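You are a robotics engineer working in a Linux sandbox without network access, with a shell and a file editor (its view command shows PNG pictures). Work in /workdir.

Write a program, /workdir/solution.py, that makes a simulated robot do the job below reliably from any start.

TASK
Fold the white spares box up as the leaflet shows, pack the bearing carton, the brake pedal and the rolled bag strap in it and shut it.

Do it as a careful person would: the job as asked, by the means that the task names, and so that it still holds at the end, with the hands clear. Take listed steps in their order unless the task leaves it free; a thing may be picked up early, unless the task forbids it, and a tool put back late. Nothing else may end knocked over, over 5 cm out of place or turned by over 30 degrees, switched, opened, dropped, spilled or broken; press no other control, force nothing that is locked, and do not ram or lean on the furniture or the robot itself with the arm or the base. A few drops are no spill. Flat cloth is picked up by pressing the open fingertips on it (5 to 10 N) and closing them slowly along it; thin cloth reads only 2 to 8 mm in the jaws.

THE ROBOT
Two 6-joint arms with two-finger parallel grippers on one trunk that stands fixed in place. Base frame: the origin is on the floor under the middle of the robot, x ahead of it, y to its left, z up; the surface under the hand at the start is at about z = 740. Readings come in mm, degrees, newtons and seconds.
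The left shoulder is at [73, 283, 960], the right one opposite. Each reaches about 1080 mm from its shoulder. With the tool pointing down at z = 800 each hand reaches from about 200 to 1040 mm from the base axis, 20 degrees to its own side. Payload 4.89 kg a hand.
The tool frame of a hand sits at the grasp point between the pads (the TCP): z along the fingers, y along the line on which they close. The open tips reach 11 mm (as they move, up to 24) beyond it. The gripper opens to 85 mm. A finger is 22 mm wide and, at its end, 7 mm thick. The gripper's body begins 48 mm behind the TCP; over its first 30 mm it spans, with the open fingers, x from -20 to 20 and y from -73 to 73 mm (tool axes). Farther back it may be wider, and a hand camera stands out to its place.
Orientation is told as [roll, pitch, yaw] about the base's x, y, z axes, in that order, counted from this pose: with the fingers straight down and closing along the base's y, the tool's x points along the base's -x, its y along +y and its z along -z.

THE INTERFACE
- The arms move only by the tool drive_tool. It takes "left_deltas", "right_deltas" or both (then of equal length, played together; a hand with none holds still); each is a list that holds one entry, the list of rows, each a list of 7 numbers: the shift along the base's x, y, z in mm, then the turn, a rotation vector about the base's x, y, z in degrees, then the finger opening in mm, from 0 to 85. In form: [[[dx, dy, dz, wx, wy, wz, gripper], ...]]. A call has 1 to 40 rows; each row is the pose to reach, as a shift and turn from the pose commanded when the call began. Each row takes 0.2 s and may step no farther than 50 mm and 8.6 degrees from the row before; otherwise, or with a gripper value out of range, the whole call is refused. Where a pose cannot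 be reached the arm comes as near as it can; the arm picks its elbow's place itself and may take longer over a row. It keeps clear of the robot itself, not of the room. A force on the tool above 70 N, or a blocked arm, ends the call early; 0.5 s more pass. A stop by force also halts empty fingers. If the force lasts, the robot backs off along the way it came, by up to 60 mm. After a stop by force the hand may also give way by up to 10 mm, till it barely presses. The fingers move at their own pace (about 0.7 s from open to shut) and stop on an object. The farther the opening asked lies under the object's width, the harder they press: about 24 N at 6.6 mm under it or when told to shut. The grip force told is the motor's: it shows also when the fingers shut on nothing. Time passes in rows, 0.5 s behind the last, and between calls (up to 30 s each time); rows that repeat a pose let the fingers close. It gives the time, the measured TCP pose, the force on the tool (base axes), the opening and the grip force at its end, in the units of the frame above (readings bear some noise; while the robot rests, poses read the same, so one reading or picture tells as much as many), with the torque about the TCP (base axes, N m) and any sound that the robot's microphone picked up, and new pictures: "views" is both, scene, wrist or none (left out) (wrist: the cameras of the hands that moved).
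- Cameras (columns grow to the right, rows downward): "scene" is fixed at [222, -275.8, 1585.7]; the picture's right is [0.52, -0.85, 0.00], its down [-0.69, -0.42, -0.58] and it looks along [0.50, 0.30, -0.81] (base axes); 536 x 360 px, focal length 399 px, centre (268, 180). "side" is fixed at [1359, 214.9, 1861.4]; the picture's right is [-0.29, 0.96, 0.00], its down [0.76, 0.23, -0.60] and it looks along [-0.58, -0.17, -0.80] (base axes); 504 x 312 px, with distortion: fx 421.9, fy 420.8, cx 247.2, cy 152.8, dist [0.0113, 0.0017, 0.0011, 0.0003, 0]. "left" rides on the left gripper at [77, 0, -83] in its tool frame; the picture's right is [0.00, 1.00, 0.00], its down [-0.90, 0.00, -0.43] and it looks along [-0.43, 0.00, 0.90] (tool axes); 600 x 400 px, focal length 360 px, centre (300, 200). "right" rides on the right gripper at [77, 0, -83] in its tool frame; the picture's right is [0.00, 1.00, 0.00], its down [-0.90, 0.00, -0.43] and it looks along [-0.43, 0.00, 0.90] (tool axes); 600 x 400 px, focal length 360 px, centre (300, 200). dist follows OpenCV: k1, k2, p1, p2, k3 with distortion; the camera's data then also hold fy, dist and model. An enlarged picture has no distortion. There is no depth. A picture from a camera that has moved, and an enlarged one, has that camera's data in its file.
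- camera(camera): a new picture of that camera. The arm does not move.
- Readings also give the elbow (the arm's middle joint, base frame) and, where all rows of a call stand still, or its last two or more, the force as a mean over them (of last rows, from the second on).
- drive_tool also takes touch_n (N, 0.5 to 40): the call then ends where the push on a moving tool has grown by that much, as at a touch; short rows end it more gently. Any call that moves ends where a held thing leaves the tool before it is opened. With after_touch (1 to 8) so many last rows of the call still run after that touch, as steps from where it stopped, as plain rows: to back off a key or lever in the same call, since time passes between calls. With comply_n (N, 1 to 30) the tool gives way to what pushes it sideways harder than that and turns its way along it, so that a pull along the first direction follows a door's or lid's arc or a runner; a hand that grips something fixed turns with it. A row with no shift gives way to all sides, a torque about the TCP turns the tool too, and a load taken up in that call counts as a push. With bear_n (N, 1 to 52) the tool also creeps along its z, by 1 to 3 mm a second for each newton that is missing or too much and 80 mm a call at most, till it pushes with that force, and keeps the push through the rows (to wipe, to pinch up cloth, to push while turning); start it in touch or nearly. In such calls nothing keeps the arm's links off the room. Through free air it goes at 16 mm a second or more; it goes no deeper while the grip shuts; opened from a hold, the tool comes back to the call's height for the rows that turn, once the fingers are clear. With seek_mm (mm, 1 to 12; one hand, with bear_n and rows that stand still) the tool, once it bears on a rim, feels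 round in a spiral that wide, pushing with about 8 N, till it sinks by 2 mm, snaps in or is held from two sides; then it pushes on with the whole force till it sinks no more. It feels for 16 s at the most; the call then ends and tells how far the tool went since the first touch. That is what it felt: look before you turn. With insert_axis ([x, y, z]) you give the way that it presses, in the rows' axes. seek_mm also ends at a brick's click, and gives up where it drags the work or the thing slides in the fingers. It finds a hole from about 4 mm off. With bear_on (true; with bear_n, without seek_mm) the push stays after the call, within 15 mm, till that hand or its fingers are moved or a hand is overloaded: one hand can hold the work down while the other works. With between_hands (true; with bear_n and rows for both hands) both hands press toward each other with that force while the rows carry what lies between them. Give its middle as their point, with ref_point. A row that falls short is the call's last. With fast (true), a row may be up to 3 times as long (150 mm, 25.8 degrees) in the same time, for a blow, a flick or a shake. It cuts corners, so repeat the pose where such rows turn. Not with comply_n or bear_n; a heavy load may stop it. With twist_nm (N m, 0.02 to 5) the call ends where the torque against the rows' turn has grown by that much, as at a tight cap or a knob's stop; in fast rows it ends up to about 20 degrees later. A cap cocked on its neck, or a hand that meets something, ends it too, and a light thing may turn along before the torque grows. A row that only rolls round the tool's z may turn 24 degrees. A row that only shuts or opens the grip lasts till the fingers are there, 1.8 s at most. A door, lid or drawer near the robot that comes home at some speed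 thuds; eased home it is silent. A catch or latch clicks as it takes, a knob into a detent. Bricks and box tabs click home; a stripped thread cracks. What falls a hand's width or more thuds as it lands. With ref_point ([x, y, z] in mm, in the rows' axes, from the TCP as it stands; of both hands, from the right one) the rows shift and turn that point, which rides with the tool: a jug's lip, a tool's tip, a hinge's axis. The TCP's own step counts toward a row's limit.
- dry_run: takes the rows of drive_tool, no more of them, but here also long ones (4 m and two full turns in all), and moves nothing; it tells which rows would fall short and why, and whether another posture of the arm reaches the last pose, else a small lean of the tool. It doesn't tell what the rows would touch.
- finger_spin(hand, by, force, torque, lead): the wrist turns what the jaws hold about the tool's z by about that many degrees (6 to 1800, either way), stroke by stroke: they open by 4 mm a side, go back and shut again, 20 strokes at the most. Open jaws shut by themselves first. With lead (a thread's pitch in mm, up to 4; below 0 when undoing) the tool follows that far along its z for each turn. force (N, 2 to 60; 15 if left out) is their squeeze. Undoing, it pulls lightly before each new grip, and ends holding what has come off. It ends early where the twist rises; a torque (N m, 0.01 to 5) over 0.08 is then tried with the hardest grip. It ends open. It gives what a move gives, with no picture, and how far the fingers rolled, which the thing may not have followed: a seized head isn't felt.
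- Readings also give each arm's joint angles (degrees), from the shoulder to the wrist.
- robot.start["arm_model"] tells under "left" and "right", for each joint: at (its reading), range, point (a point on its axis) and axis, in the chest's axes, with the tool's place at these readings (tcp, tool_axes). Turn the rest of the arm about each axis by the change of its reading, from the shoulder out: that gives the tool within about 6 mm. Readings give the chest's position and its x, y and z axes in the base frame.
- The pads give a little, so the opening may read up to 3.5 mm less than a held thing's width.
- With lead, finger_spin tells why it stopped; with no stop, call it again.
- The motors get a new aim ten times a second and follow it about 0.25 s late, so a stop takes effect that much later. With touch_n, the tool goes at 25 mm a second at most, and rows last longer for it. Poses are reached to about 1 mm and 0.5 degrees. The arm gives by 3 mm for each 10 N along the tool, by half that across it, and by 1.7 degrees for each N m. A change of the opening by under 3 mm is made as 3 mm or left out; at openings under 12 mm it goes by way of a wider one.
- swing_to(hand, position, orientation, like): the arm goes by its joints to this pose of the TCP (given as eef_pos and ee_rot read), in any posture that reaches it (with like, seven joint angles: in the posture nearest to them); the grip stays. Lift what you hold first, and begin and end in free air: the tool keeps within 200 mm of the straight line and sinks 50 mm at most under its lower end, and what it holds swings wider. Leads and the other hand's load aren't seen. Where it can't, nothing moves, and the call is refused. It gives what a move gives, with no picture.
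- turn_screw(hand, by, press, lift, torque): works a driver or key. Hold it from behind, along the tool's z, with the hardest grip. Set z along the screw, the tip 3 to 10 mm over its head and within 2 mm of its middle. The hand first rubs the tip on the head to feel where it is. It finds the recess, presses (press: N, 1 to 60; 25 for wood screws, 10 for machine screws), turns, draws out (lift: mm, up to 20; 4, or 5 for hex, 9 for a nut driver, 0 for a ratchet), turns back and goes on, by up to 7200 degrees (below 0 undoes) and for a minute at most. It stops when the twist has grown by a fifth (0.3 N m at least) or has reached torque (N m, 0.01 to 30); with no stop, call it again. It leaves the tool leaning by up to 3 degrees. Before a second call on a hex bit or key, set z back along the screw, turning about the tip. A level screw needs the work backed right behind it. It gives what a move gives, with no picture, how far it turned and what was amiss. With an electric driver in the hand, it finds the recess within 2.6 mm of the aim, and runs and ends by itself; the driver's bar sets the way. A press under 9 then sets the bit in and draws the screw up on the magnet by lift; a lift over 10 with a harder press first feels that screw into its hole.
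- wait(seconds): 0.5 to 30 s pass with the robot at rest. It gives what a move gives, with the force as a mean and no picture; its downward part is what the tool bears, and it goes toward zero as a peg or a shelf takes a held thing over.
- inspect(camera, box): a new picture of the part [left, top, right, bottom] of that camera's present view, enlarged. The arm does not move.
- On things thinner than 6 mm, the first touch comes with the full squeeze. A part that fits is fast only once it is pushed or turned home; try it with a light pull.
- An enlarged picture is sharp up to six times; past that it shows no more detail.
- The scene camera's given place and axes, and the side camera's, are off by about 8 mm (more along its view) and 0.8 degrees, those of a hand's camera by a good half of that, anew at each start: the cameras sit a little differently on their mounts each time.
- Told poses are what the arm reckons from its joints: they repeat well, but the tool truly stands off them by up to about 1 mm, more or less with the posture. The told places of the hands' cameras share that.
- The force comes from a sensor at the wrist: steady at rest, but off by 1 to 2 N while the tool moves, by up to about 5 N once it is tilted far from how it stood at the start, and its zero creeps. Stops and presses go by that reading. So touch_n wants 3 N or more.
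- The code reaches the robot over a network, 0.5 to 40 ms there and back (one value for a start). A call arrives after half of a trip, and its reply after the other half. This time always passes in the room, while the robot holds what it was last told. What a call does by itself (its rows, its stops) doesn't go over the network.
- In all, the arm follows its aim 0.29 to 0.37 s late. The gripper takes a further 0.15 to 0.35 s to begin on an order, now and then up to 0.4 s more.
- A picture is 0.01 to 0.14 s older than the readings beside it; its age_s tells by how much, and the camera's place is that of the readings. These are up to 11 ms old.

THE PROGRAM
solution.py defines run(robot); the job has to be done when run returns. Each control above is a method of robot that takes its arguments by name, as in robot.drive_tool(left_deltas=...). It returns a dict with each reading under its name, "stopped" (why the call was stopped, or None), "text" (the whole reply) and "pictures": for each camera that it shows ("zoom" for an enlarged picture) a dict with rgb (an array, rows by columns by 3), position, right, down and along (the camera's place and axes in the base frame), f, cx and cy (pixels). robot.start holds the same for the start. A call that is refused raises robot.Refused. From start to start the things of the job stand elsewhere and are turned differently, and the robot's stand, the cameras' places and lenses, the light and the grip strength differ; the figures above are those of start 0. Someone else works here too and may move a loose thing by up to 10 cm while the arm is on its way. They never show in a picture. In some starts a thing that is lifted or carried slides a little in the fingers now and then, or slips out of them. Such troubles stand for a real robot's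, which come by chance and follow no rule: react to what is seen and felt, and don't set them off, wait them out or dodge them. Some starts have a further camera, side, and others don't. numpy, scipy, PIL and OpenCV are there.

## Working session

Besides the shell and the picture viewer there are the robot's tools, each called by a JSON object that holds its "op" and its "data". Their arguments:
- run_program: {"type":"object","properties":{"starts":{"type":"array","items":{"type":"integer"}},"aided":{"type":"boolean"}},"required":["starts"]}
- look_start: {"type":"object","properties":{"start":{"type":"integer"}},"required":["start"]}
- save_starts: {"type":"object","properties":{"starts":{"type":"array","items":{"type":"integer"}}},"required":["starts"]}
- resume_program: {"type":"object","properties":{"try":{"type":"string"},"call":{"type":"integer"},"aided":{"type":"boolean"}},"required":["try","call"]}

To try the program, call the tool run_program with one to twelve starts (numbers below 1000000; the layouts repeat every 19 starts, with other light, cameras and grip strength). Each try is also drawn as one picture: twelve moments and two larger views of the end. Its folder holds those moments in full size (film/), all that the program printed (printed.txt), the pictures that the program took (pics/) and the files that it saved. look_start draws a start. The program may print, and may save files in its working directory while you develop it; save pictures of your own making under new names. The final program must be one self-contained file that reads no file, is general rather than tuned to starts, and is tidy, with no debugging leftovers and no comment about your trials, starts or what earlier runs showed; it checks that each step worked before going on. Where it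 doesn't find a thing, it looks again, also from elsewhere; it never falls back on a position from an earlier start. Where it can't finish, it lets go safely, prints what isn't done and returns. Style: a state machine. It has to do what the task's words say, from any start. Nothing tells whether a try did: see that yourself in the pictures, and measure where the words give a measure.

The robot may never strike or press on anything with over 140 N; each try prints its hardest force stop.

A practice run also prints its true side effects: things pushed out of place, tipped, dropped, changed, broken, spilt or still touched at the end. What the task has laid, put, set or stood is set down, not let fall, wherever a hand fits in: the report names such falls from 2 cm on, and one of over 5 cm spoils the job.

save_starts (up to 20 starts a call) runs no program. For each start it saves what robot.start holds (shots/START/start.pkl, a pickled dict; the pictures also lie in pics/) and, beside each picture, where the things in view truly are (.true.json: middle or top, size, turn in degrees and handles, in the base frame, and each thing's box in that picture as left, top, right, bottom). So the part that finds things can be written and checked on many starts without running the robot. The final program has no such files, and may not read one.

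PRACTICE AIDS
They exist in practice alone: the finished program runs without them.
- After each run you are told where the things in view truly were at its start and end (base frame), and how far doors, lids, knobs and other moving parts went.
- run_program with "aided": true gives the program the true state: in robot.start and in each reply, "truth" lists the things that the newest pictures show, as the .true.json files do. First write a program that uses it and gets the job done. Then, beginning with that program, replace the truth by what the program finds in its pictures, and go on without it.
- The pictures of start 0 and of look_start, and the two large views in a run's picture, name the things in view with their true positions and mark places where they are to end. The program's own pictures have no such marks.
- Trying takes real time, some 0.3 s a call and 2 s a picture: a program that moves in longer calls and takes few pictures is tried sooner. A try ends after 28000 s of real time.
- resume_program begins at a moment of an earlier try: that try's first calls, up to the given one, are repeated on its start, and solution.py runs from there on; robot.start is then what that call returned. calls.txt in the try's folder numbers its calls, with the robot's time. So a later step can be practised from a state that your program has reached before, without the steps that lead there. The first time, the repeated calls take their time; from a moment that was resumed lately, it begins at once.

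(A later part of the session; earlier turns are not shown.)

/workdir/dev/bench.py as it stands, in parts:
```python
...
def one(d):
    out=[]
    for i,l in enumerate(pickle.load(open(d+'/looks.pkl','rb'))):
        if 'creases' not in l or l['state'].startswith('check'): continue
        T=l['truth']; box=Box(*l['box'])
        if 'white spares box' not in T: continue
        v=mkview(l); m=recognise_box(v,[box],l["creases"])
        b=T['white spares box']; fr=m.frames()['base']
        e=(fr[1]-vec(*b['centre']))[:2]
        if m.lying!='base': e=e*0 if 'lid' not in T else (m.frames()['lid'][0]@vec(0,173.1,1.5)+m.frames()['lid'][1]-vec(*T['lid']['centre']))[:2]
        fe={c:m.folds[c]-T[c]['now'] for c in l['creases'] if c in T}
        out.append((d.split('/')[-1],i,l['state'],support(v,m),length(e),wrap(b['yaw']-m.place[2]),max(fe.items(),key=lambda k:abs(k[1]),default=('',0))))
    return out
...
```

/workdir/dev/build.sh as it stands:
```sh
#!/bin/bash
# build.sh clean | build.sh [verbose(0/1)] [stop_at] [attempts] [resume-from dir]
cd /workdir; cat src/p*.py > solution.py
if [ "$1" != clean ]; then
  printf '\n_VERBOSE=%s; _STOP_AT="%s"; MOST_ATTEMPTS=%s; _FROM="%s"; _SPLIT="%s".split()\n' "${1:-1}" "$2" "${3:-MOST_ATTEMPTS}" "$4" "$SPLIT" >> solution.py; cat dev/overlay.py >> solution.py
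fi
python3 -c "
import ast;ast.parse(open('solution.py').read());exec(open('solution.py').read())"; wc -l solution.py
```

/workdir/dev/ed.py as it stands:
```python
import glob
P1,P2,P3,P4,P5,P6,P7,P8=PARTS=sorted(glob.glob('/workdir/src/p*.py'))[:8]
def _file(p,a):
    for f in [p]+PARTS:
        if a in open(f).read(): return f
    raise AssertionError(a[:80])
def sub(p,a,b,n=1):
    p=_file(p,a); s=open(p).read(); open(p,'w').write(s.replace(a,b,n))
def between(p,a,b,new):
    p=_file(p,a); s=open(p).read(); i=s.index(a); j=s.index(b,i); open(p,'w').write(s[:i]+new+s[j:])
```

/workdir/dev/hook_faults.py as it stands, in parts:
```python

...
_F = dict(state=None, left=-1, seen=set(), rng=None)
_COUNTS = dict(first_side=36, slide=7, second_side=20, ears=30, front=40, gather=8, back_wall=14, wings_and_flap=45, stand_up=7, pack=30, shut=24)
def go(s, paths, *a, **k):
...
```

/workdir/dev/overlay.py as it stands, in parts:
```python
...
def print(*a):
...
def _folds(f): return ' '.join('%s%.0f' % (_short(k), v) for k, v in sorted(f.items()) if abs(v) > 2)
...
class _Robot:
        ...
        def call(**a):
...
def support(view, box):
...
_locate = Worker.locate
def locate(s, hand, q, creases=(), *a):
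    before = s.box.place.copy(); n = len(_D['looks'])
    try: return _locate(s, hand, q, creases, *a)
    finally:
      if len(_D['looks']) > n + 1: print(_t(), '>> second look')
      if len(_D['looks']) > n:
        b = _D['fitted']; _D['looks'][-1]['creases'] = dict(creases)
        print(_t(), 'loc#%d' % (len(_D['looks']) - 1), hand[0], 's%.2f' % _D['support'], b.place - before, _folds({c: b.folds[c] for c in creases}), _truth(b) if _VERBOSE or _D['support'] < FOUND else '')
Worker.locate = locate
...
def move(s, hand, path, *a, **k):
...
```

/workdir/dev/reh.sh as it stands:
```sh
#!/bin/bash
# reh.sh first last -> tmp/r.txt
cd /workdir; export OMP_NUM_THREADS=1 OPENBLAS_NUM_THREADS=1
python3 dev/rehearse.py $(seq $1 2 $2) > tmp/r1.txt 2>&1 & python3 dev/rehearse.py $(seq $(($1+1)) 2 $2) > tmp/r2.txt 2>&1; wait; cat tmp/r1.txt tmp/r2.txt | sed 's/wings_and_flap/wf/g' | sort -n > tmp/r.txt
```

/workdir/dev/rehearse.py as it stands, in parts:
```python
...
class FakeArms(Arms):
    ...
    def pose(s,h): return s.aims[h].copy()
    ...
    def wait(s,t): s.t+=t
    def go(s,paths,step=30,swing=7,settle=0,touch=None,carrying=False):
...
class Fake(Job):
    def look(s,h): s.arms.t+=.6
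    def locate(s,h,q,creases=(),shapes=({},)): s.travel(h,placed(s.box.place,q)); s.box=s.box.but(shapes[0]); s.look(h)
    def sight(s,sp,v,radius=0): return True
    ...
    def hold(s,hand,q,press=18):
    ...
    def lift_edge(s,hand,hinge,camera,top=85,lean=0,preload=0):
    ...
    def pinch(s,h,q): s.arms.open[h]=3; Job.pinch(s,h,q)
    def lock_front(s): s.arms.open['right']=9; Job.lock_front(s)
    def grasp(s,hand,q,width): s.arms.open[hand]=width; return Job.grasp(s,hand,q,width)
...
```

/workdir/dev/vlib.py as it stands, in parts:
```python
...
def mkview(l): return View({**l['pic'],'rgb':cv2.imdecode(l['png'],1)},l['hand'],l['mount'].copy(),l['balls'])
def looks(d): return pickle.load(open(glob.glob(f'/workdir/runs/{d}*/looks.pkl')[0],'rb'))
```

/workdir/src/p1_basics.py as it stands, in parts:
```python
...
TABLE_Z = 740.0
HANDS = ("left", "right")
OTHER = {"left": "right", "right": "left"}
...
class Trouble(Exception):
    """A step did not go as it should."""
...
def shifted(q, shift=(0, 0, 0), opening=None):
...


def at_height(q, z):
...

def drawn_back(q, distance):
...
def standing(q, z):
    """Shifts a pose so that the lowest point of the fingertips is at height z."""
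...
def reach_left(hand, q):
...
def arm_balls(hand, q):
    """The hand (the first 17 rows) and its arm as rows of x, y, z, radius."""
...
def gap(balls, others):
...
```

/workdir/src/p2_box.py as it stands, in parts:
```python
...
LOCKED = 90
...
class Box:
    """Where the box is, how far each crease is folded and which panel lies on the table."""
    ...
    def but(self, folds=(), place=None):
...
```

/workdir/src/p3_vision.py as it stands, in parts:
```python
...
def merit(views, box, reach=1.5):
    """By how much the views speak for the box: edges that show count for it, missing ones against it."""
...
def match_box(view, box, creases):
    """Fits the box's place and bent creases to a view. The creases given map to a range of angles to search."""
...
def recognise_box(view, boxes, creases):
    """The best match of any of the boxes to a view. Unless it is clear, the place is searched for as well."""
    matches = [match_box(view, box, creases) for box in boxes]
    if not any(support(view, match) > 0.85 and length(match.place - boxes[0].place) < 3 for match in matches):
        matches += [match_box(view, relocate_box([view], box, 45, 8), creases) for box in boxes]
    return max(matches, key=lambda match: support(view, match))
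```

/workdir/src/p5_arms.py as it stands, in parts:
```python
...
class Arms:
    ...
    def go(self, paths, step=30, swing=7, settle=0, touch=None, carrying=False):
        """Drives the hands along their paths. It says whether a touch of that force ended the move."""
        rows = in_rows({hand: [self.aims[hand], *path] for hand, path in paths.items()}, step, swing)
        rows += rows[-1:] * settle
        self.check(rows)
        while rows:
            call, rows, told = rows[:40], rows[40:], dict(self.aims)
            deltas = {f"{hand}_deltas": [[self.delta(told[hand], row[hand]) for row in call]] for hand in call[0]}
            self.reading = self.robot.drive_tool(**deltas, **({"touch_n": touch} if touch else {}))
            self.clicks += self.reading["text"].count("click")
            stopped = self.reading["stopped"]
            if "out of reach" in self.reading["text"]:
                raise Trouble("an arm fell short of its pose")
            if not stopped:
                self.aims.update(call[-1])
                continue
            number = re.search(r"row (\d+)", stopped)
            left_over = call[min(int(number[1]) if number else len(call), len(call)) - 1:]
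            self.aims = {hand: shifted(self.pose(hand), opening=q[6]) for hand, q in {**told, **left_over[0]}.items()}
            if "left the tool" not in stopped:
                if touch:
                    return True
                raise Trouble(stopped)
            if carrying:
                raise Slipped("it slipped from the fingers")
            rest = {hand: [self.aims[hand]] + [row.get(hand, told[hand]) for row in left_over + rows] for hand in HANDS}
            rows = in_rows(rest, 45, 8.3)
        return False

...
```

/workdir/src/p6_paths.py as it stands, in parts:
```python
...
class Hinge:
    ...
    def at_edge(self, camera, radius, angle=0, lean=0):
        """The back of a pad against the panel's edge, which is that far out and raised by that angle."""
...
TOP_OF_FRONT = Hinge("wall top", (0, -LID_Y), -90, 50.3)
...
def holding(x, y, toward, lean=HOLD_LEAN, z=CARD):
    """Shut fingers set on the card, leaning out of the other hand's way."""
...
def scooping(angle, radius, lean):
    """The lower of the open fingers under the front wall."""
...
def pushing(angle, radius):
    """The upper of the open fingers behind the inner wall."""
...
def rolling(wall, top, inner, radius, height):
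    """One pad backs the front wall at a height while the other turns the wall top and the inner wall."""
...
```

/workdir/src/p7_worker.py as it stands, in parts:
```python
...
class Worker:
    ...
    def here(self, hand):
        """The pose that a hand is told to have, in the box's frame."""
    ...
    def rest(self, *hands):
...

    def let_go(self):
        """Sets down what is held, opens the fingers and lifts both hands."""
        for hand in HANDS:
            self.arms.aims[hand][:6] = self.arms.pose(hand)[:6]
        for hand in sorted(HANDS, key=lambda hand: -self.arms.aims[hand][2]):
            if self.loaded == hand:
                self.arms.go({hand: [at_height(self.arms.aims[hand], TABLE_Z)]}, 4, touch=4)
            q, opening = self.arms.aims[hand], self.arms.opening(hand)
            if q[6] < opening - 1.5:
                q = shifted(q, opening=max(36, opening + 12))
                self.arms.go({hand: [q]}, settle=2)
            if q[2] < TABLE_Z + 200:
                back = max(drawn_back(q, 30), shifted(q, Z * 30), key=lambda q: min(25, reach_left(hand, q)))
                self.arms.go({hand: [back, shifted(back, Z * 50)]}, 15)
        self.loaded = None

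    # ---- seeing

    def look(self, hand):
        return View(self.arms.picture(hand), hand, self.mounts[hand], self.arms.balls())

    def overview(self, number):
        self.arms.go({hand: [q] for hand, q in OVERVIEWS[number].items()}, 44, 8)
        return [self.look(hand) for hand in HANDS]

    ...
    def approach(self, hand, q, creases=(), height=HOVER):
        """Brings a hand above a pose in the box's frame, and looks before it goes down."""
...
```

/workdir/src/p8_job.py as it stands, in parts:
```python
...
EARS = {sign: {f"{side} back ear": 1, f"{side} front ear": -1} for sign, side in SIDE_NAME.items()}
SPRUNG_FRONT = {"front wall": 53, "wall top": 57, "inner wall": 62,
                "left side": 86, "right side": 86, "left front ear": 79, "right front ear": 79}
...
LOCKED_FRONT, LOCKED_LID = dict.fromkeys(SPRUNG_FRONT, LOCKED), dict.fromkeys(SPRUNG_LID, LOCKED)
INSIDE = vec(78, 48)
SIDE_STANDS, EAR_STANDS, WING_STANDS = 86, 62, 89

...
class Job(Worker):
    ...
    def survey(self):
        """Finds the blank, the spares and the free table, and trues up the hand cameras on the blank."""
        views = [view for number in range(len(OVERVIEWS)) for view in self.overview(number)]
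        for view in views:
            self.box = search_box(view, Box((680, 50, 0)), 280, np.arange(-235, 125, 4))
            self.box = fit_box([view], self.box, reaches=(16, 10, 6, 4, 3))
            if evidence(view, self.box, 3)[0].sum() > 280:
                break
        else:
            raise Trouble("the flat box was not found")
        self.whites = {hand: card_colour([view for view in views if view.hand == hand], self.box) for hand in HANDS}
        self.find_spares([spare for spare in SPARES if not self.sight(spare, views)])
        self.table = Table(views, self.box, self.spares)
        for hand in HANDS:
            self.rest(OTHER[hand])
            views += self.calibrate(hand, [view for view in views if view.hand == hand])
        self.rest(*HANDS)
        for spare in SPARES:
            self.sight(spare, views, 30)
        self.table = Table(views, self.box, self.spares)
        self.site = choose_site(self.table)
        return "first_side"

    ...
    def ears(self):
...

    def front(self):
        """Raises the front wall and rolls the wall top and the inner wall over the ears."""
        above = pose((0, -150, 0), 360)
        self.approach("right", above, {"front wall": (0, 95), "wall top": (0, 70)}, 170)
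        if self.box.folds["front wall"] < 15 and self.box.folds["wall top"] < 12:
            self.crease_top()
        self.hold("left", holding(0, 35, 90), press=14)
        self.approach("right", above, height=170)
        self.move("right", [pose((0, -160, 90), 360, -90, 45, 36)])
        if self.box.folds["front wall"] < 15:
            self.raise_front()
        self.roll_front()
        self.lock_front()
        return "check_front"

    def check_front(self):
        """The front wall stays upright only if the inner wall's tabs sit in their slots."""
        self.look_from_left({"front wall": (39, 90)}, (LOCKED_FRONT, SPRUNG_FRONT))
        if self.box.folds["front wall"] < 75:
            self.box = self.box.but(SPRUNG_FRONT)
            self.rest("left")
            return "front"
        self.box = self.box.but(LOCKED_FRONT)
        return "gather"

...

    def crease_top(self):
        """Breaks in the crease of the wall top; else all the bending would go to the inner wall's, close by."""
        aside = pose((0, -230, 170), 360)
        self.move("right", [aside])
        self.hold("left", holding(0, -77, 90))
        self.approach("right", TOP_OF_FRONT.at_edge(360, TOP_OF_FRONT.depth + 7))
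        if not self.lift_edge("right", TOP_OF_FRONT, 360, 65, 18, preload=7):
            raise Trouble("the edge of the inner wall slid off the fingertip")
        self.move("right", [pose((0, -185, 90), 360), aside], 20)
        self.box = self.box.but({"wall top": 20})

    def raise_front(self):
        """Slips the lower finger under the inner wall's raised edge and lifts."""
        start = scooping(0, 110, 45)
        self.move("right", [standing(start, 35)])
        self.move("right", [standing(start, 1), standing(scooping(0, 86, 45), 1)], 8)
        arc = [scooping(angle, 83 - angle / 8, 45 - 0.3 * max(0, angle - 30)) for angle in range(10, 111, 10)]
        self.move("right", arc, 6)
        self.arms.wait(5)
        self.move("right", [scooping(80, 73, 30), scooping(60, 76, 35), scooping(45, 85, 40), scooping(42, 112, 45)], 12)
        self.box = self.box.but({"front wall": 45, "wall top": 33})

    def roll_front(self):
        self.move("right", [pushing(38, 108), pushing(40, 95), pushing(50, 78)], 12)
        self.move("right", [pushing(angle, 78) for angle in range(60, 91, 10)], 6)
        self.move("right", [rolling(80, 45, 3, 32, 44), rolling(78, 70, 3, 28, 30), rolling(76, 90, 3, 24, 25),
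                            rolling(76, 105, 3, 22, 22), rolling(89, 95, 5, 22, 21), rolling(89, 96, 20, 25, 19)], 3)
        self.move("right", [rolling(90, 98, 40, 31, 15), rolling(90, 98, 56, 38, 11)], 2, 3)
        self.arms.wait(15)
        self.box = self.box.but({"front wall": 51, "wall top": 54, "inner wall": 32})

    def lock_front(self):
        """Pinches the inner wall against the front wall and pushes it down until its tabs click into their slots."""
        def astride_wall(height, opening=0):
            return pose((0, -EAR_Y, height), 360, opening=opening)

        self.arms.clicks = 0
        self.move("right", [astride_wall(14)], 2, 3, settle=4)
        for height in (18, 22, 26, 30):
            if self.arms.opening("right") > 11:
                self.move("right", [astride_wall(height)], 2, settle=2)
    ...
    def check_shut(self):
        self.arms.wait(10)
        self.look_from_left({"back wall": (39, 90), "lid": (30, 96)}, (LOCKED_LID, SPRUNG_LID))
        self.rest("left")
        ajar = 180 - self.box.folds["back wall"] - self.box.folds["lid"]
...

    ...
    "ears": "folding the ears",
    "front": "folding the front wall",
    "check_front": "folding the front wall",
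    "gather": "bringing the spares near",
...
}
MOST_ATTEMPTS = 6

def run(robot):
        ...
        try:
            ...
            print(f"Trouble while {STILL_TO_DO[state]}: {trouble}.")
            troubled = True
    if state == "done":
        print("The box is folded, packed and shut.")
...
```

```bash
cd /workdir && cat > tmp/e.py <<'E'
exec(open('/workdir/dev/ed.py').read())
sub(P5,'''            if "out of reach" in self.reading["text"]:
                raise Trouble''','''            if "out of reach" in self.reading["text"]:
                self.aims.update({hand: shifted(self.pose(hand), opening=q[6]) for hand, q in call[-1].items()})
                raise Trouble''')
between(P7,'    def let_go(self):','    # ---- seeing','''    def let_go(self):
        """Sets down what is held, opens the fingers and lifts both hands."""
        if self.loaded:
            self.arms.go({self.loaded: [at_height(self.arms.aims[self.loaded], TABLE_Z)]}, 4, touch=4)
            self.loaded = None
        for hand in sorted(HANDS, key=lambda hand: -self.arms.pose(hand)[2]):
            q, opening = shifted(self.arms.pose(hand), opening=self.arms.aims[hand][6]), self.arms.opening(hand)
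            if q[6] < opening - 1.5:
                q = shifted(q, opening=max(36, opening + 12))
            if q[2] < TABLE_Z + 200:
                self.arms.go({hand: [q]}, 5, settle=2)
                self.arms.go({hand: self.way_out(hand, q)}, 15)
        self.arms.aims = {hand: shifted(self.arms.pose(hand), opening=q[6]) for hand, q in self.arms.aims.items()}

    def way_out(self, hand, q):
        """Poses that lift a hand out of the work and keep it in reach and clear of the other arm."""
        other = arm_balls(OTHER[hand], self.arms.pose(OTHER[hand]))
        ways = [[first, shifted(first * (1, 1, 1, 1, lean, lean, 1), Z * 50)]
                for lean in (1, 0.3) for first in (drawn_back(q, 30), shifted(q, Z * 30))]
        return max(ways, key=lambda way: min(min(20, reach_left(hand, q), gap(arm_balls(hand, q), other)) for q in way))

''')
between(P8,'SPRUNG_FRONT = ','INSIDE = ','''FLAT_FRONT = {"front wall": 0, "wall top": 0, "inner wall": 0,
              "left side": 86, "right side": 86, "left front ear": 79, "right front ear": 79}
CREASED_FRONT = {**FLAT_FRONT, "wall top": 19}
RAISED_FRONT = {**FLAT_FRONT, "front wall": 46, "wall top": 30}
CURLED_FRONT = {**FLAT_FRONT, "front wall": 51, "wall top": 54, "inner wall": 32}
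SPRUNG_FRONT = {**FLAT_FRONT, "front wall": 53, "wall top": 57, "inner wall": 62}
OPEN_LID = {"back wall": 42, "lid": 0, "flap": 53,
            "left wing": 98, "right wing": 98, "left back ear": 80, "right back ear": 80}
SPRUNG_LID = {**OPEN_LID, "back wall": 52, "lid": 52}
LOCKED_FRONT, LOCKED_LID = dict.fromkeys(FLAT_FRONT, LOCKED), dict.fromkeys(OPEN_LID, LOCKED)
''')
between(P8,'    def front(self):','    def check_front','''    def crease_top(self):
        """Breaks in the crease of the wall top; else all the bending would go to the inner wall's, close by."""
        aside = pose((0, -230, 170), 360)
        for preload in (7, 8, 10, 12):
            self.look_at_front()
            if self.box.folds["wall top"] > 13:
                return "raise_front"
            self.move("right", [aside])
            self.hold("left", holding(0, -77, 90))
            self.approach("right", TOP_OF_FRONT.at_edge(360, TOP_OF_FRONT.depth + 7))
            self.lift_edge("right", TOP_OF_FRONT, 360, 65, 18, preload)
            self.move("right", [pose((0, -185, 90), 360), aside], 20)
            self.box = self.box.but(CREASED_FRONT)
            self.hold("left", holding(0, 35, 90), press=14)
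        raise Trouble("the wall top does not stay creased")

    def look_at_front(self):
        shapes = FLAT_FRONT, CREASED_FRONT, RAISED_FRONT, CURLED_FRONT, SPRUNG_FRONT, LOCKED_FRONT
        self.locate("right", pose((0, -150, 170), 360), shapes=shapes)

    def hold_for_front(self):
        if self.here("left")[2] > 20:
            self.hold("left", holding(0, 35, 90), press=14)
            self.look_at_front()

    def raise_front(self):
        """Slips the lower finger under the inner wall's raised edge and lifts."""
        self.hold_for_front()
        start = scooping(0, 110, 45)
        arc = [scooping(angle, 83 - angle / 8, 45 - 0.3 * max(0, angle - 30)) for angle in range(10, 111, 10)]
        for _ in range(3):
            if self.box.folds["front wall"] > 30:
                return "roll_front"
            self.move("right", [BEFORE_FRONT, standing(start, 35)])
            self.move("right", [standing(start, 1), standing(scooping(0, 86, 45), 1)], 8)
            self.move("right", arc, 6)
            self.arms.wait(5)
            self.move("right", [scooping(*back) for back in ((80, 73, 30), (60, 76, 35), (45, 85, 40), (42, 112, 45))], 12)
            self.move("right", [BEFORE_FRONT])
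            self.box = self.box.but(RAISED_FRONT)
            self.look_at_front()
        raise Trouble("the front wall does not stay raised")

''')
between(P8,'''    def crease_top(self):
        """Breaks in the crease of the wall top; else all the bending would go to the inner wall's, close by."""
        aside = pose((0, -230, 170), 360)
        self.move("right", [aside])''','    def lock_front','''    def roll_front(self):
        """Rolls the wall top and the inner wall over the ears."""
        self.hold_for_front()
        if self.box.folds["front wall"] > 75:
            return "check_front"
        self.move("right", [BEFORE_FRONT])
        self.move("right", [pushing(38, 108), pushing(40, 95), pushing(50, 78)], 12)
        self.move("right", [pushing(angle, 78) for angle in range(60, 91, 10)], 6)
        self.move("right", [rolling(80, 45, 3, 32, 44), rolling(78, 70, 3, 28, 30), rolling(76, 90, 3, 24, 25),
                            rolling(76, 105, 3, 22, 22), rolling(89, 95, 5, 22, 21), rolling(89, 96, 20, 25, 19)], 3)
        self.move("right", [rolling(90, 98, 40, 31, 15), rolling(90, 98, 56, 38, 11)], 2, 3)
        self.arms.wait(15)
        self.box = self.box.but(CURLED_FRONT)
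        self.lock_front()
        return "check_front"

''')
sub(P8,'''            self.rest("left")
            return "front"''','''            self.rest("left")
            return "roll_front"''')
sub(P8,'''        self.rest(*HANDS)
        return "front"''','''        self.rest(*HANDS)
        return "crease_top"''')
sub(P8,'''SIDE_STANDS, EAR_STANDS''','''BEFORE_FRONT = pose((0, -160, 90), 360, -90, 45, 36)
SIDE_STANDS, EAR_STANDS''')
sub(P8,'''    "front": "folding the front wall",
''','''    "crease_top": "folding the front wall",
    "raise_front": "folding the front wall",
    "roll_front": "folding the front wall",
''')
sub(P8,'''{"back wall": (39, 90), "lid": (30, 96)}, (LOCKED_LID, SPRUNG_LID))''','''{"back wall": (39, 90), "lid": (0, 96)}, (LOCKED_LID, SPRUNG_LID, OPEN_LID))''')
sub(P8,'''            troubled = True
''','''            state, troubled = AFTER_TROUBLE.get(state, state), True
''')
sub(P8,'''MOST_ATTEMPTS = 6''','''AFTER_TROUBLE = {"shut": "check_shut", "press_lid": "check_shut"}
MOST_ATTEMPTS = 6''')
E
python3 tmp/e.py; sed -i "s/    def locate(s,h,q,creases=(),shapes=({},)): s.travel(h,placed(s.box.place,q)); s.box=s.box.but(shapes\[0\]); s.look(h)/    def locate(s,h,q,creases=(),shapes=({},)): s.travel(h,placed(s.box.place,q)); s.box=s.box.but(shapes[0] if len(shapes)<4 else {}); s.look(h)/; s/k<24/k<28/; s/k>=24/k>=28/" dev/rehearse.py
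python3 - <<'E'
s=open('/workdir/dev/overlay.py').read()
s=s.replace("def locate(s, hand, q, creases=(), *a):","def locate(s, hand, q, creases=(), shapes=({},)):").replace("try: return _locate(s, hand, q, creases, *a)","try: return _locate(s, hand, q, creases, shapes)")
s=s.replace("_D['looks'][-1]['creases'] = dict(creases)","_D['looks'][-1].update(creases=dict(creases), shapes=shapes)").replace("_folds({c: b.folds[c] for c in creases})","_folds({c: b.folds[c] for c in [*creases, *list(shapes[0])[:3]]})")
open('/workdir/dev/overlay.py','w').write(s)
s=open('/workdir/dev/hook_faults.py').read().replace("front=40,","crease_top=24, raise_front=8, roll_front=12,")
open('/workdir/dev/hook_faults.py','w').write(s)
E
sed -i 's/recognise_box(v,\[box\],l\["creases"\])/recognise_box(v,[box.but(f) for f in l.get("shapes",[{}])],l["creases"])/' dev/bench.py
python3 dev/rehearse.py 3 | cut -c1-250
cat > tmp/a.py <<'E'
import sys; sys.path.insert(0,"/workdir/dev")
from vlib import *
shapes = FLAT_FRONT, CREASED_FRONT, RAISED_FRONT, CURLED_FRONT, SPRUNG_FRONT, LOCKED_FRONT
for d in ('046_start30','046_start29','045_start21','045_start23','045_start25','045_start26','044_start12','042_start16'):
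  for i,l in enumerate(looks(d)):
    if l['state']=='front' and l['hand']=='right' and l['pic']['position'][2]>1005:
        v=mkview(l); box=Box(*l['box']); t=time.time()
        ms=[match_box(v,box.but(f),{}) for f in shapes]; m=recognise_box(v,[box.but(f) for f in shapes],{})
        print(d,i,np.array([support(v,x) for x in ms]),[round(m.folds[k]) for k in list(FLAT_FRONT)[:3]],[round(l['truth'][k]['now']) if k in l['truth'] else None for k in list(FLAT_FRONT)[:3]],'%.1f'%(time.time()-t))
E
python3 tmp/a.py
```

```text
3 [ 567.    8. -114.] [550.  10.] t849 cpu13 R16@pack:357 G14@shut:390 T4@first_side:70 pL(568,-232)h29 sL(652,-256)h20 pL(553,11)h60 cL(582,-29)h59 sL(524,53)h58 
046_start30 56 [0.87 0.86 0.38 0.33 0.48 0.38] [0, 0, 0] [0, 0, 0] 6.1
046_start30 63 [0.86 0.86 0.66 0.28 0.51 0.74] [0, 12, 0] [1, 1, 1] 1.0
046_start30 67 [0.85 0.86 0.59 0.2  0.26 0.66] [0, 0, 0] [0, 0, None] 6.0
046_start30 72 [0.84 0.83 0.68 0.27 0.37 0.71] [0, 0, 0] [0, 0, 0] 6.1
046_start30 74 [0.89 0.86 0.6  0.2  0.35 0.59] [0, 0, 0] [0, 0, None] 1.0
046_start30 79 [0.86 0.85 0.61 0.35 0.46 0.72] [0, 0, 0] [0, 0, 0] 1.0
046_start30 81 [0.87 0.85 0.39 0.18 0.23 0.57] [0, 0, 0] [0, 0, None] 6.2
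046_start29 57 [0.84 0.83 0.44 0.26 0.5  0.5 ] [0, 0, 0] [0, 0, 0] 6.0
046_start29 61 [0.97 0.92 0.67 0.15 0.32 0.59] [0, 0, 0] [1, 20, None] 0.9
046_start29 66 [0.34 0.34 0.37 0.33 0.49 0.91] [90, 90, 90] [89, 81, 98] 0.9
046_start29 68 [0.25 0.26 0.23 0.24 0.35 0.77] [54, 55, 64] [89, 81, 98] 5.7
045_start21 32 [0.85 0.85 0.7  0.39 0.59 0.49] [0, 8, 0] [0, 0, 0] 0.9
045_start21 36 [0.89 0.88 0.66 0.41 0.46 0.52] [0, 0, 0] [0, 19, None] 0.9
045_start23 32 [0.83 0.84 0.59 0.22 0.37 0.47] [0, 10, 0] [0, 0, 0] 5.6
045_start23 36 [0.92 0.96 0.62 0.21 0.34 0.52] [0, 16, 0] [1, 18, None] 0.9
045_start25 32 [0.86 0.85 0.61 0.15 0.37 0.36] [0, 0, 0] [0, 0, 0] 0.9
045_start25 36 [0.93 0.9  0.59 0.12 0.34 0.46] [0, 0, 0] [1, 18, None] 0.9
045_start26 32 [0.84 0.83 0.7  0.42 0.37 0.48] [0, 0, 0] [0, 0, 0] 5.9
045_start26 36 [0.95 0.86 0.62 0.2  0.33 0.6 ] [0, 0, 0] [0, 18, None] 0.9
044_start12 32 [0.85 0.84 0.64 0.21 0.46 0.61] [0, 0, 0] [0, 0, 0] 5.9
044_start12 36 [0.87 0.89 0.62 0.14 0.36 0.51] [0, 17, 0] [1, 18, None] 0.9
042_start16 34 [0.87 0.87 0.61 0.24 0.44 0.34] [0, 0, 0] [0, 0, 0] 5.8
042_start16 38 [0.94 0.95 0.61 0.31 0.29 0.31] [0, 16, 0] [0, 19, None] 0.9
```

```bash
cd /workdir && cat > tmp/e.py <<'E'
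exec(open('/workdir/dev/ed.py').read())
sub(P3,'''    return max(matches, key=lambda match: support(view, match))''','''    return max(matches, key=lambda match: merit([view], match))''')
sub(P8,'''        aside = pose((0, -230, 170), 360)
''','')
sub(P8,'''            self.move("right", [aside])
''','')
sub(P8,'''[pose((0, -185, 90), 360), aside]''','''[pose((0, -185, 90), 360), ABOVE_FRONT]''')
sub(P8,'''self.locate("right", pose((0, -150, 170), 360), shapes=shapes)''','''self.locate("right", ABOVE_FRONT, shapes=shapes)''')
sub(P8,'''BEFORE_FRONT = ''','''ABOVE_FRONT = pose((0, -235, 170), 360)
BEFORE_FRONT = ''')
E
python3 tmp/e.py; export OMP_NUM_THREADS=1 OPENBLAS_NUM_THREADS=1; python3 dev/bench.py 044 045 042; cat > tmp/a.py <<'E'
import sys; sys.path.insert(0,"/workdir/dev")
from vlib import *
for d in sorted(glob.glob('/workdir/runs/04[1-6]*')):
  for i,l in enumerate(pickle.load(open(d+'/looks.pkl','rb'))):
    if l['state'].startswith('check') and 'creases' in l:
        v=mkview(l); box=Box(*l['box'])
        sh,cr=((LOCKED_FRONT,SPRUNG_FRONT),{"front wall": (39, 90)}) if l['state']=='check_front' else ((LOCKED_LID, SPRUNG_LID, OPEN_LID),{"back wall": (39, 90), "lid": (0, 96)})
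        ms=[match_box(v,box.but(f),cr) for f in sh]; m=recognise_box(v,[box.but(f) for f in sh],cr)
        print([round(merit([v],x)) for x in ms],[round(m.folds[k]) for k in cr],end='; ')
E
python3 tmp/a.py; dev/reh.sh 0 18; cut -c1-100 tmp/r.txt | awk '{for(i=1;i<=NF;i++) if($i~/^[RGT]-?[0-9]+@/) printf "%s ",$i; printf "| "}'; grep FAIL tmp/r.txt
```

```text
592 support min/1/5/50 [0.71 0.77 0.82 0.96] err 50/95/99/max [1.13 2.73 3.25 4.25] yaw [0.21 0.54 0.87] fold [2.51 4.63 6.53]
[95, 115] [90]; [87, 100, 23] [86, 97]; [126, 133] [90]; [139, 49, 55] [87, 94]; [144, 150] [90]; [144, 145, 155] [87, 93]; [134, 139] [90]; [141, 154, 156] [87, 92]; [130, 144] [90]; [126, 146, 144] [87, 94]; [129, 137] [90]; [131, 55, 57] [86, 93]; [102, 107] [90]; [129, 135, 139] [86, 94]; [137, 143] [89]; [139, 144, 28] [87, 93]; [133, 142] [90]; [126, 135, 38] [87, 93]; [128, 131] [90]; [130, 46, 47] [87, 93]; [99, 108] [91]; [119, 120, 135] [87, 94]; [138, 141] [91]; [133, 7, 147] [87, 93]; [115, 118] [90]; [128, 127, 141] [87, 93]; [136, 137] [90]; [133, 55, 55] [87, 93]; [120, 130] [91]; [120, 122] [90]; [123, 128, 44] [88, 96]; [141, 149] [90]; [141, 141, 140] [87, 93]; [115, 121] [90]; [136, 133, 134] [86, 93]; [94, 108] [90]; [129, 142, 145] [87, 94]; [138, 140] [90]; [135, 148, 48] [87, 92]; [129, 138] [90]; [141, 149, 50] [86, 94]; [144, 151] [90]; [137, 143, 151] [87, 94]; [122, 132] [90]; [130, 38, 47] [87, 93]; [98, 110] [90]; [103, 113] [90]; R12@pack:356 G14@shut:389 T21@pack:356 | R26@survey:59 G14@shut:389 T67@pack:356 | R21@roll_front:236 G14@shut:389 T35@pack:356 | R16@pack:356 G14@shut:389 T4@first_side:71 | R14@gather:280 G14@shut:389 T6@pack:356 | R5@wf:312 G14@shut:389 T-13@wf:312 | R14@gather:280 G14@shut:389 T6@pack:356 | R15@gather:280 G14@shut:389 T13@pack:356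 | R22@survey:59 G14@shut:389 T10@gather:280 | R41@wf:309 G14@shut:389 T8@pack:356 | R21@gather:280 G14@shut:389 T28@pack:356 | R27@pack:356 G14@shut:389 T33@wf:312 | R43@survey:76 G14@shut:389 T25@wf:312 | R21@roll_front:236 G14@shut:389 T12@pack:356 | R10@gather:280 G14@shut:389 T48@first_side:71 | R10@gather:280 G14@shut:389 T3@first_side:71 | R24@pack:356 G14@shut:389 T20@pack:356 | R20@gather:280 G14@shut:389 T28@gather:280 | R21@gather:280 G14@shut:389 T53@gather:280 | 
```

```bash
cd /workdir && dev/build.sh 1 "" 4; cat dev/hook_faults.py >> solution.py
```

```text
1892 solution.py
```

{"op": "run_program", "data": {"starts": [29,30,33], "aided": true}}

```text
start 29: the program ran to its end; ended at 1759 s after 783 calls; force stops 0; side effects: none; picture: runs/047_start29/film.png
truly, at the start (base frame, mm): white spares box middle [694.0, 29.0, 742.0], turned -157.0 degrees; bearing carton middle [552.0, -160.0, 749.0], turned 98.0 degrees; white spares box inside top [695.0, 28.0, 743.0], turned -157.0 degrees; brake pedal middle [460.0, -19.0, 748.0], turned 26.0 degrees; rolled bag strap middle [931.0, 73.0, 749.0], turned -11.0 degrees; white spares box inner wall middle [639.0, 158.0, 742.0], turned to 0.0 degrees (shut 90.0, open 0.0); white spares box wall top middle [649.0, 135.0, 742.0], turned to 0.0 degrees (shut 90.0, open 0.0); white spares box front wall middle [659.0, 111.0, 742.0], turned to -0.1 degrees (shut 90.0, open 0.0); white spares box left front ear middle [763.0, 159.0, 742.0], turned to -0.0 degrees (shut 90.0, open 0.0); white spares box right lid wing middle [668.0, -173.0, 742.0], turned to 0.0 degrees (shut 90.0, open 0.0); white spares box right front ear middle [553.0, 69.0, 742.0], turned to -0.0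 degrees (shut 90.0, open 0.0); white spares box right back ear middle [624.0, -97.0, 742.0], turned to 0.0 degrees (shut 90.0, open 0.0); white spares box left side middle [799.0, 74.0, 742.0], turned to -0.0 degrees (shut 90.0, open 0.0); white spares box lid flap middle [794.0, -203.0, 742.0], turned to -0.0 degrees (shut 90.0, open 0.0); white spares box lid middle [763.0, -130.0, 742.0], turned to 0.1 degrees (shut 90.0, open 0.0); white spares box right side middle [589.0, -16.0, 742.0], turned to -0.0 degrees (shut 90.0, open 0.0)
truly, at the end (base frame, mm): white spares box middle [564.0, -23.0, 741.0], turned -55.0 degrees; bearing carton middle [597.0, -62.0, 752.0], turned 37.0 degrees; white spares box inside top [565.0, -22.0, 743.0], turned -55.0 degrees; brake pedal middle [569.0, -22.0, 751.0], turned 36.0 degrees; rolled bag strap middle [539.0, 20.0, 752.0], turned -6.0 degrees; white spares box right front ear middle [549.0, -111.0, 764.0], turned to 89.6 degrees (shut 90.0, open 0.0); white spares box wall top middle [512.0, -59.0, 787.0], turned to 89.9 degrees (shut 90.0, open 0.0); white spares box front wall middle [510.0, -61.0, 764.0], turned to 89.3 degrees (shut 90.0, open 0.0); white spares box lid flap middle [519.0, -55.0, 769.0], turned to 87.1 degrees (shut 90.0, open 0.0); white spares box inner wall middle [515.0, -57.0, 764.0], turned to 89.2 degrees (shut 90.0, open 0.0); white spares box right side middle [617.0, -97.0, 764.0], turned to 89.2 degrees (shut 90.0, open 0.0); white spares box right lid wing middle [617.0, -89.0, 770.0], turned to 97.2 degrees (shut 90.0, open 0.0)
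truly, parts that move: white spares box inner wall turns from 90 (shut) to 0 (open) degrees: 0 at the start, -1 to 109.1 on the way, 89.2 at the end; white spares box wall top turns from 90 (shut) to 0 (open) degrees: 0 at the start, 0 to 98.3 on the way, 89.9 at the end; white spares box front wall turns from 90 (shut) to 0 (open) degrees: -0.1 at the start, -0.1 to 90.6 on the way, 89.3 at the end; white spares box left front ear turns from 90 (shut) to 0 (open) degrees: -0 at the start, -67.5 to 154.1 on the way, 89.6 at the end; white spares box right lid wing turns from 90 (shut) to 0 (open) degrees: 0 at the start, 0 to 162.9 on the way, 97.2 at the end; white spares box right front ear turns from 90 (shut) to 0 (open) degrees: -0 at the start, -66.8 to 154.8 on the way, 89.6 at the end; white spares box right back ear turns from 90 (shut) to 0 (open) degrees: 0 at the start, -66.8 to 156.1 on the way, 89.3 at the end; white spares box left side turns from 90 (shut) to 0 (open) degrees: -0 at the start, -0 to 157.2 on the way, 90.4 at the end
[63 110] Trouble while folding the sides: it slipped from the fingers.
[128 278] Trouble while folding the second side: FAULT travel:1069 locate:1112 locate:1828 approach:1122 slide:1425.
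[167 356] Trouble while folding the second side: FAULT lift_edge:1177 fold:1218 second_side:1443.
[245 545] Trouble while folding the ears: FAULT turn_ear:1466 ears:1457.
[327 705] Trouble while folding the front wall: FAULT raise_front:1504.
[373 828] Trouble while folding the front wall: FAULT lock_front:1558 roll_front:1541.
[431 982] Trouble while bringing the spares near: FAULT take:1274 carry:1254 park:1298 bring_near:1578 gather:1569.
[455 1027] Trouble while bringing the spares near: it slipped from the fingers.
[511 1135] Trouble while folding the back wall: FAULT back_wall:1589.
[590 1338] Trouble while folding the lid's wings and flap: FAULT hold:1170 wings_and_flap:1609.
[655 1489] Trouble while standing the box on its base: FAULT travel:1069 rest:1074 look_inside:1626 stand_up:1622.
[707 1589] Trouble while packing the spares: FAULT grasp:1260 carry:1253 pack_one:1654 pack:1638.
[783 1759] The box is folded, packed and shut.

start 30: the program ran to its end; ended at 1058 s after 459 calls; force stops 0; side effects: spares is still touched; spares inner is still touched; picture: runs/047_start30/film.png
truly, at the start (base frame, mm): white spares box middle [655.0, 122.0, 741.0], turned -111.0 degrees; bearing carton middle [536.0, -26.0, 749.0], turned -139.0 degrees; white spares box inside top [656.0, 122.0, 743.0], turned -111.0 degrees; brake pedal middle [690.0, -127.0, 748.0], turned 92.0 degrees; rolled bag strap middle [870.0, 278.0, 749.0], turned -140.0 degrees; white spares box right side middle [614.0, 16.0, 741.0], turned to 0.0 degrees (shut 90.0, open 0.0); white spares box right back ear middle [697.0, -16.0, 741.0], turned to 0.0 degrees (shut 90.0, open 0.0); white spares box right front ear middle [528.0, 49.0, 741.0], turned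 to -0.0 degrees (shut 90.0, open 0.0); white spares box right lid wing middle [782.0, -37.0, 741.0], turned to 0.0 degrees (shut 90.0, open 0.0); white spares box left front ear middle [610.0, 262.0, 741.0], turned to -0.0 degrees (shut 90.0, open 0.0); white spares box back wall middle [738.0, 90.0, 741.0], turned to -0.0 degrees (shut 90.0, open 0.0); white spares box left side middle [695.0, 229.0, 741.0], turned to 0.0 degrees (shut 90.0, open 0.0); white spares box front wall middle [571.0, 154.0, 741.0], turned to -0.0 degrees (shut 90.0, open 0.0); box leaflet middle [932.0, -224.0, 873.0], turned -122.0 degrees; white spares box lid middle [817.0, 61.0, 741.0], turned to -0.0 degrees (shut 90.0, open 0.0); white spares box inner wall middle [523.0, 172.0, 741.0], turned to 0.0 degrees (shut 90.0, open 0.0)
truly, at the end (base frame, mm): white spares box middle [566.0, 4.0, 741.0], turned -55.0 degrees; bearing carton middle [701.0, -231.0, 749.0], turned -55.0 degrees; white spares box inside top [568.0, 5.0, 743.0], turned -55.0 degrees; brake pedal middle [712.0, -148.0, 748.0], turned 35.0 degrees; rolled bag strap middle [870.0, 278.0, 749.0], turned -140.0 degrees; white spares box wall top middle [537.0, -16.0, 776.0], turned to 76.9 degrees (shut 90.0, open 0.0); white spares box inner wall middle [553.0, -5.0, 760.0], turned to 16.5 degrees (shut 90.0, open 0.0); white spares box front wall middle [523.0, -26.0, 759.0], turned to 127.6 degrees (shut 90.0, open 0.0); white spares box back wall middle [640.0, 55.0, 741.0], turned to 0.4 degrees (shut 90.0, open 0.0); white spares box right back ear middle [682.0, -44.0, 772.0], turned to 79.8 degrees (shut 90.0, open 0.0); white spares box left back ear middle [562.0, 130.0, 772.0], turned to 78.9 degrees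 (shut 90.0, open 0.0); white spares box right front ear middle [570.0, -120.0, 775.0], turned to 81.6 degrees (shut 90.0, open 0.0); white spares box right side middle [631.0, -89.0, 748.0], turned to 17.4 degrees (shut 90.0, open 0.0); white spares box left front ear middle [452.0, 52.0, 775.0], turned to 82.7 degrees (shut 90.0, open 0.0); white spares box left side middle [502.0, 97.0, 748.0], turned to 17.1 degrees (shut 90.0, open 0.0); white spares box lid middle [709.0, 103.0, 742.0], turned to -0.3 degrees (shut 90.0, open 0.0)
truly, parts that move: white spares box right side turns from 90 (shut) to 0 (open) degrees: 0 at the start, -0.1 to 156.8 on the way, 17.4 at the end; white spares box right back ear turns from 90 (shut) to 0 (open) degrees: 0 at the start, -66.3 to 154.9 on the way, 79.8 at the end; white spares box right front ear turns from 90 (shut) to 0 (open) degrees: -0 at the start, -66.4 to 151.8 on the way, 81.6 at the end; white spares box right lid wing turns from 90 (shut) to 0 (open) degrees: 0 at the start, 0 to 0 on the way, 0 at the end; white spares box left front ear turns from 90 (shut) to 0 (open) degrees: -0 at the start, -68.1 to 154.1 on the way, 82.7 at the end; white spares box back wall turns from 90 (shut) to 0 (open) degrees: -0 at the start, -1 to 1.4 on the way, 0.4 at the end; white spares box left side turns from 90 (shut) to 0 (open) degrees: 0 at the start, -0.1 to 157.3 on the way, 17.1 at the end; white spares box front wall turns from 90 (shut) to 0 (open) degrees: -0 at the start, -0 to 144.8 on the way, 127.6 at the end
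[73 135] Trouble while folding the sides: FAULT hold:1165 first_side:1389.
[126 272] Trouble while folding the second side: FAULT travel:1069 rest:1074 clear:1371 slide:1428.
[164 349] Trouble while folding the second side: FAULT lift_edge:1185 fold:1218 second_side:1443.
[233 520] Trouble while folding the ears: FAULT hold:1167 hold_for_side:1438 ears:1449.
[296 657] Trouble while folding the front wall: FAULT lift_edge:1177 crease_top:1479.
[351 766] Trouble while folding the front wall: FAULT raise_front:1507.
[386 863] Trouble while folding the front wall: FAULT lock_front:1550 roll_front:1541.
[458 1056] Trouble while folding the front wall: the inner wall did not swing in.
[459 1058] Trouble while letting go: the arms would meet.
[459 1058] Not done: folding the front wall and all that follows.

start 33: the program ran to its end; ended at 1760 s after 739 calls; force stops 0; side effects: none; picture: runs/047_start33/film.png
truly, at the start (base frame, mm): white spares box middle [678.0, 57.0, 741.0], turned -137.0 degrees; bearing carton middle [587.0, -126.0, 749.0], turned -16.0 degrees; white spares box inside top [679.0, 56.0, 743.0], turned -137.0 degrees; brake pedal middle [458.0, -20.0, 748.0], turned 61.0 degrees; rolled bag strap middle [912.0, 106.0, 749.0], turned 23.0 degrees; white spares box left front ear middle [699.0, 202.0, 741.0], turned to -0.0 degrees (shut 90.0, open 0.0); white spares box inner wall middle [582.0, 161.0, 741.0], turned to 0.0 degrees (shut 90.0, open 0.0); white spares box wall top middle [600.0, 142.0, 741.0], turned to -0.0 degrees (shut 90.0, open 0.0); white spares box front wall middle [617.0, 123.0, 741.0], turned to -0.0 degrees (shut 90.0, open 0.0); white spares box left side middle [762.0, 135.0, 741.0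], turned to 0.0 degrees (shut 90.0, open 0.0); white spares box right lid wing middle [720.0, -143.0, 741.0], turned to 0.0 degrees (shut 90.0, open 0.0); white spares box right back ear middle [654.0, -85.0, 741.0], turned to 0.0 degrees (shut 90.0, open 0.0); white spares box left back ear middle [821.0, 69.0, 741.0], turned to 0.0 degrees (shut 90.0, open 0.0); white spares box lid middle [795.0, -70.0, 741.0], turned to -0.0 degrees (shut 90.0, open 0.0); white spares box lid flap middle [849.0, -129.0, 741.0], turned to 0.0 degrees (shut 90.0, open 0.0); white spares box right front ear middle [531.0, 47.0, 741.0], turned to -0.0 degrees (shut 90.0, open 0.0)
truly, at the end (base frame, mm): white spares box middle [582.0, 15.0, 741.0], turned -56.0 degrees; bearing carton middle [617.0, -26.0, 752.0], turned 34.0 degrees; white spares box inside top [584.0, 16.0, 743.0], turned -56.0 degrees; brake pedal middle [589.0, 18.0, 751.0], turned 35.0 degrees; rolled bag strap middle [559.0, 60.0, 752.0], turned -5.0 degrees; white spares box left lid wing middle [609.0, 135.0, 842.0], turned to 98.3 degrees (shut 90.0, open 0.0); white spares box left side middle [531.0, 91.0, 764.0], turned to 90.2 degrees (shut 90.0, open 0.0); white spares box lid flap middle [667.0, 73.0, 910.0], turned to 51.4 degrees (shut 90.0, open 0.0); white spares box left back ear middle [599.0, 106.0, 764.0], turned to 86.9 degrees (shut 90.0, open 0.0); white spares box right front ear middle [565.0, -73.0, 764.0], turned to 89.6 degrees (shut 90.0, open 0.0)
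truly, parts that move: white spares box left front ear turns from 90 (shut) to 0 (open) degrees: -0 at the start, -67.7 to 153.4 on the way, 89.6 at the end; white spares box inner wall turns from 90 (shut) to 0 (open) degrees: 0 at the start, -0.3 to 110 on the way, 91.3 at the end; white spares box wall top turns from 90 (shut) to 0 (open) degrees: -0 at the start, -0.1 to 98.4 on the way, 87.8 at the end; white spares box front wall turns from 90 (shut) to 0 (open) degrees: -0 at the start, -0 to 90.9 on the way, 89.3 at the end; white spares box left side turns from 90 (shut) to 0 (open) degrees: 0 at the start, 0 to 157.3 on the way, 90.2 at the end; white spares box right lid wing turns from 90 (shut) to 0 (open) degrees: 0 at the start, 0 to 163 on the way, 97.9 at the end; white spares box right back ear turns from 90 (shut) to 0 (open) degrees: 0 at the start, -68.8 to 154.1 on the way, 88.1 at the end; white spares box left back ear turns from 90 (shut) to 0 (open) degrees: 0 at the start, -67.6 to 153.7 on the way, 86.9 at the end
[64 119] Trouble while folding the sides: FAULT take:1280 carry:1254 park:1298 clear:1369 first_side:1388.
[129 291] Trouble while folding the second side: FAULT slide:1424.
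[181 426] Trouble while folding the second side: FAULT travel:1069 rest:1074 second_side:1444.
[226 519] Trouble while folding the ears: FAULT turn_ear:1467 ears:1457.
[321 720] Trouble while folding the front wall: FAULT travel:1069 locate:1112 locate:1828 look_at_front:1487 raise_front:1509.
[358 823] Trouble while folding the front wall: FAULT lock_front:1558 roll_front:1541.
[396 927] Trouble while folding the front wall: the inner wall did not swing in.
[461 1105] Trouble while folding the back wall: FAULT pinch:1226 back_wall:1588.
[533 1296] Trouble while folding the lid's wings and flap: FAULT travel:1069 rest:1074 wings_and_flap:1608.
[596 1457] Trouble while standing the box on its base: FAULT stand_up:1619.
[647 1565] Trouble while packing the spares: FAULT take:1274 carry:1254 pack_one:1654 pack:1638.
[715 1702] Trouble while shutting the lid: FAULT shut:1688.
[739 1760] The box is folded, packed and shut.
```

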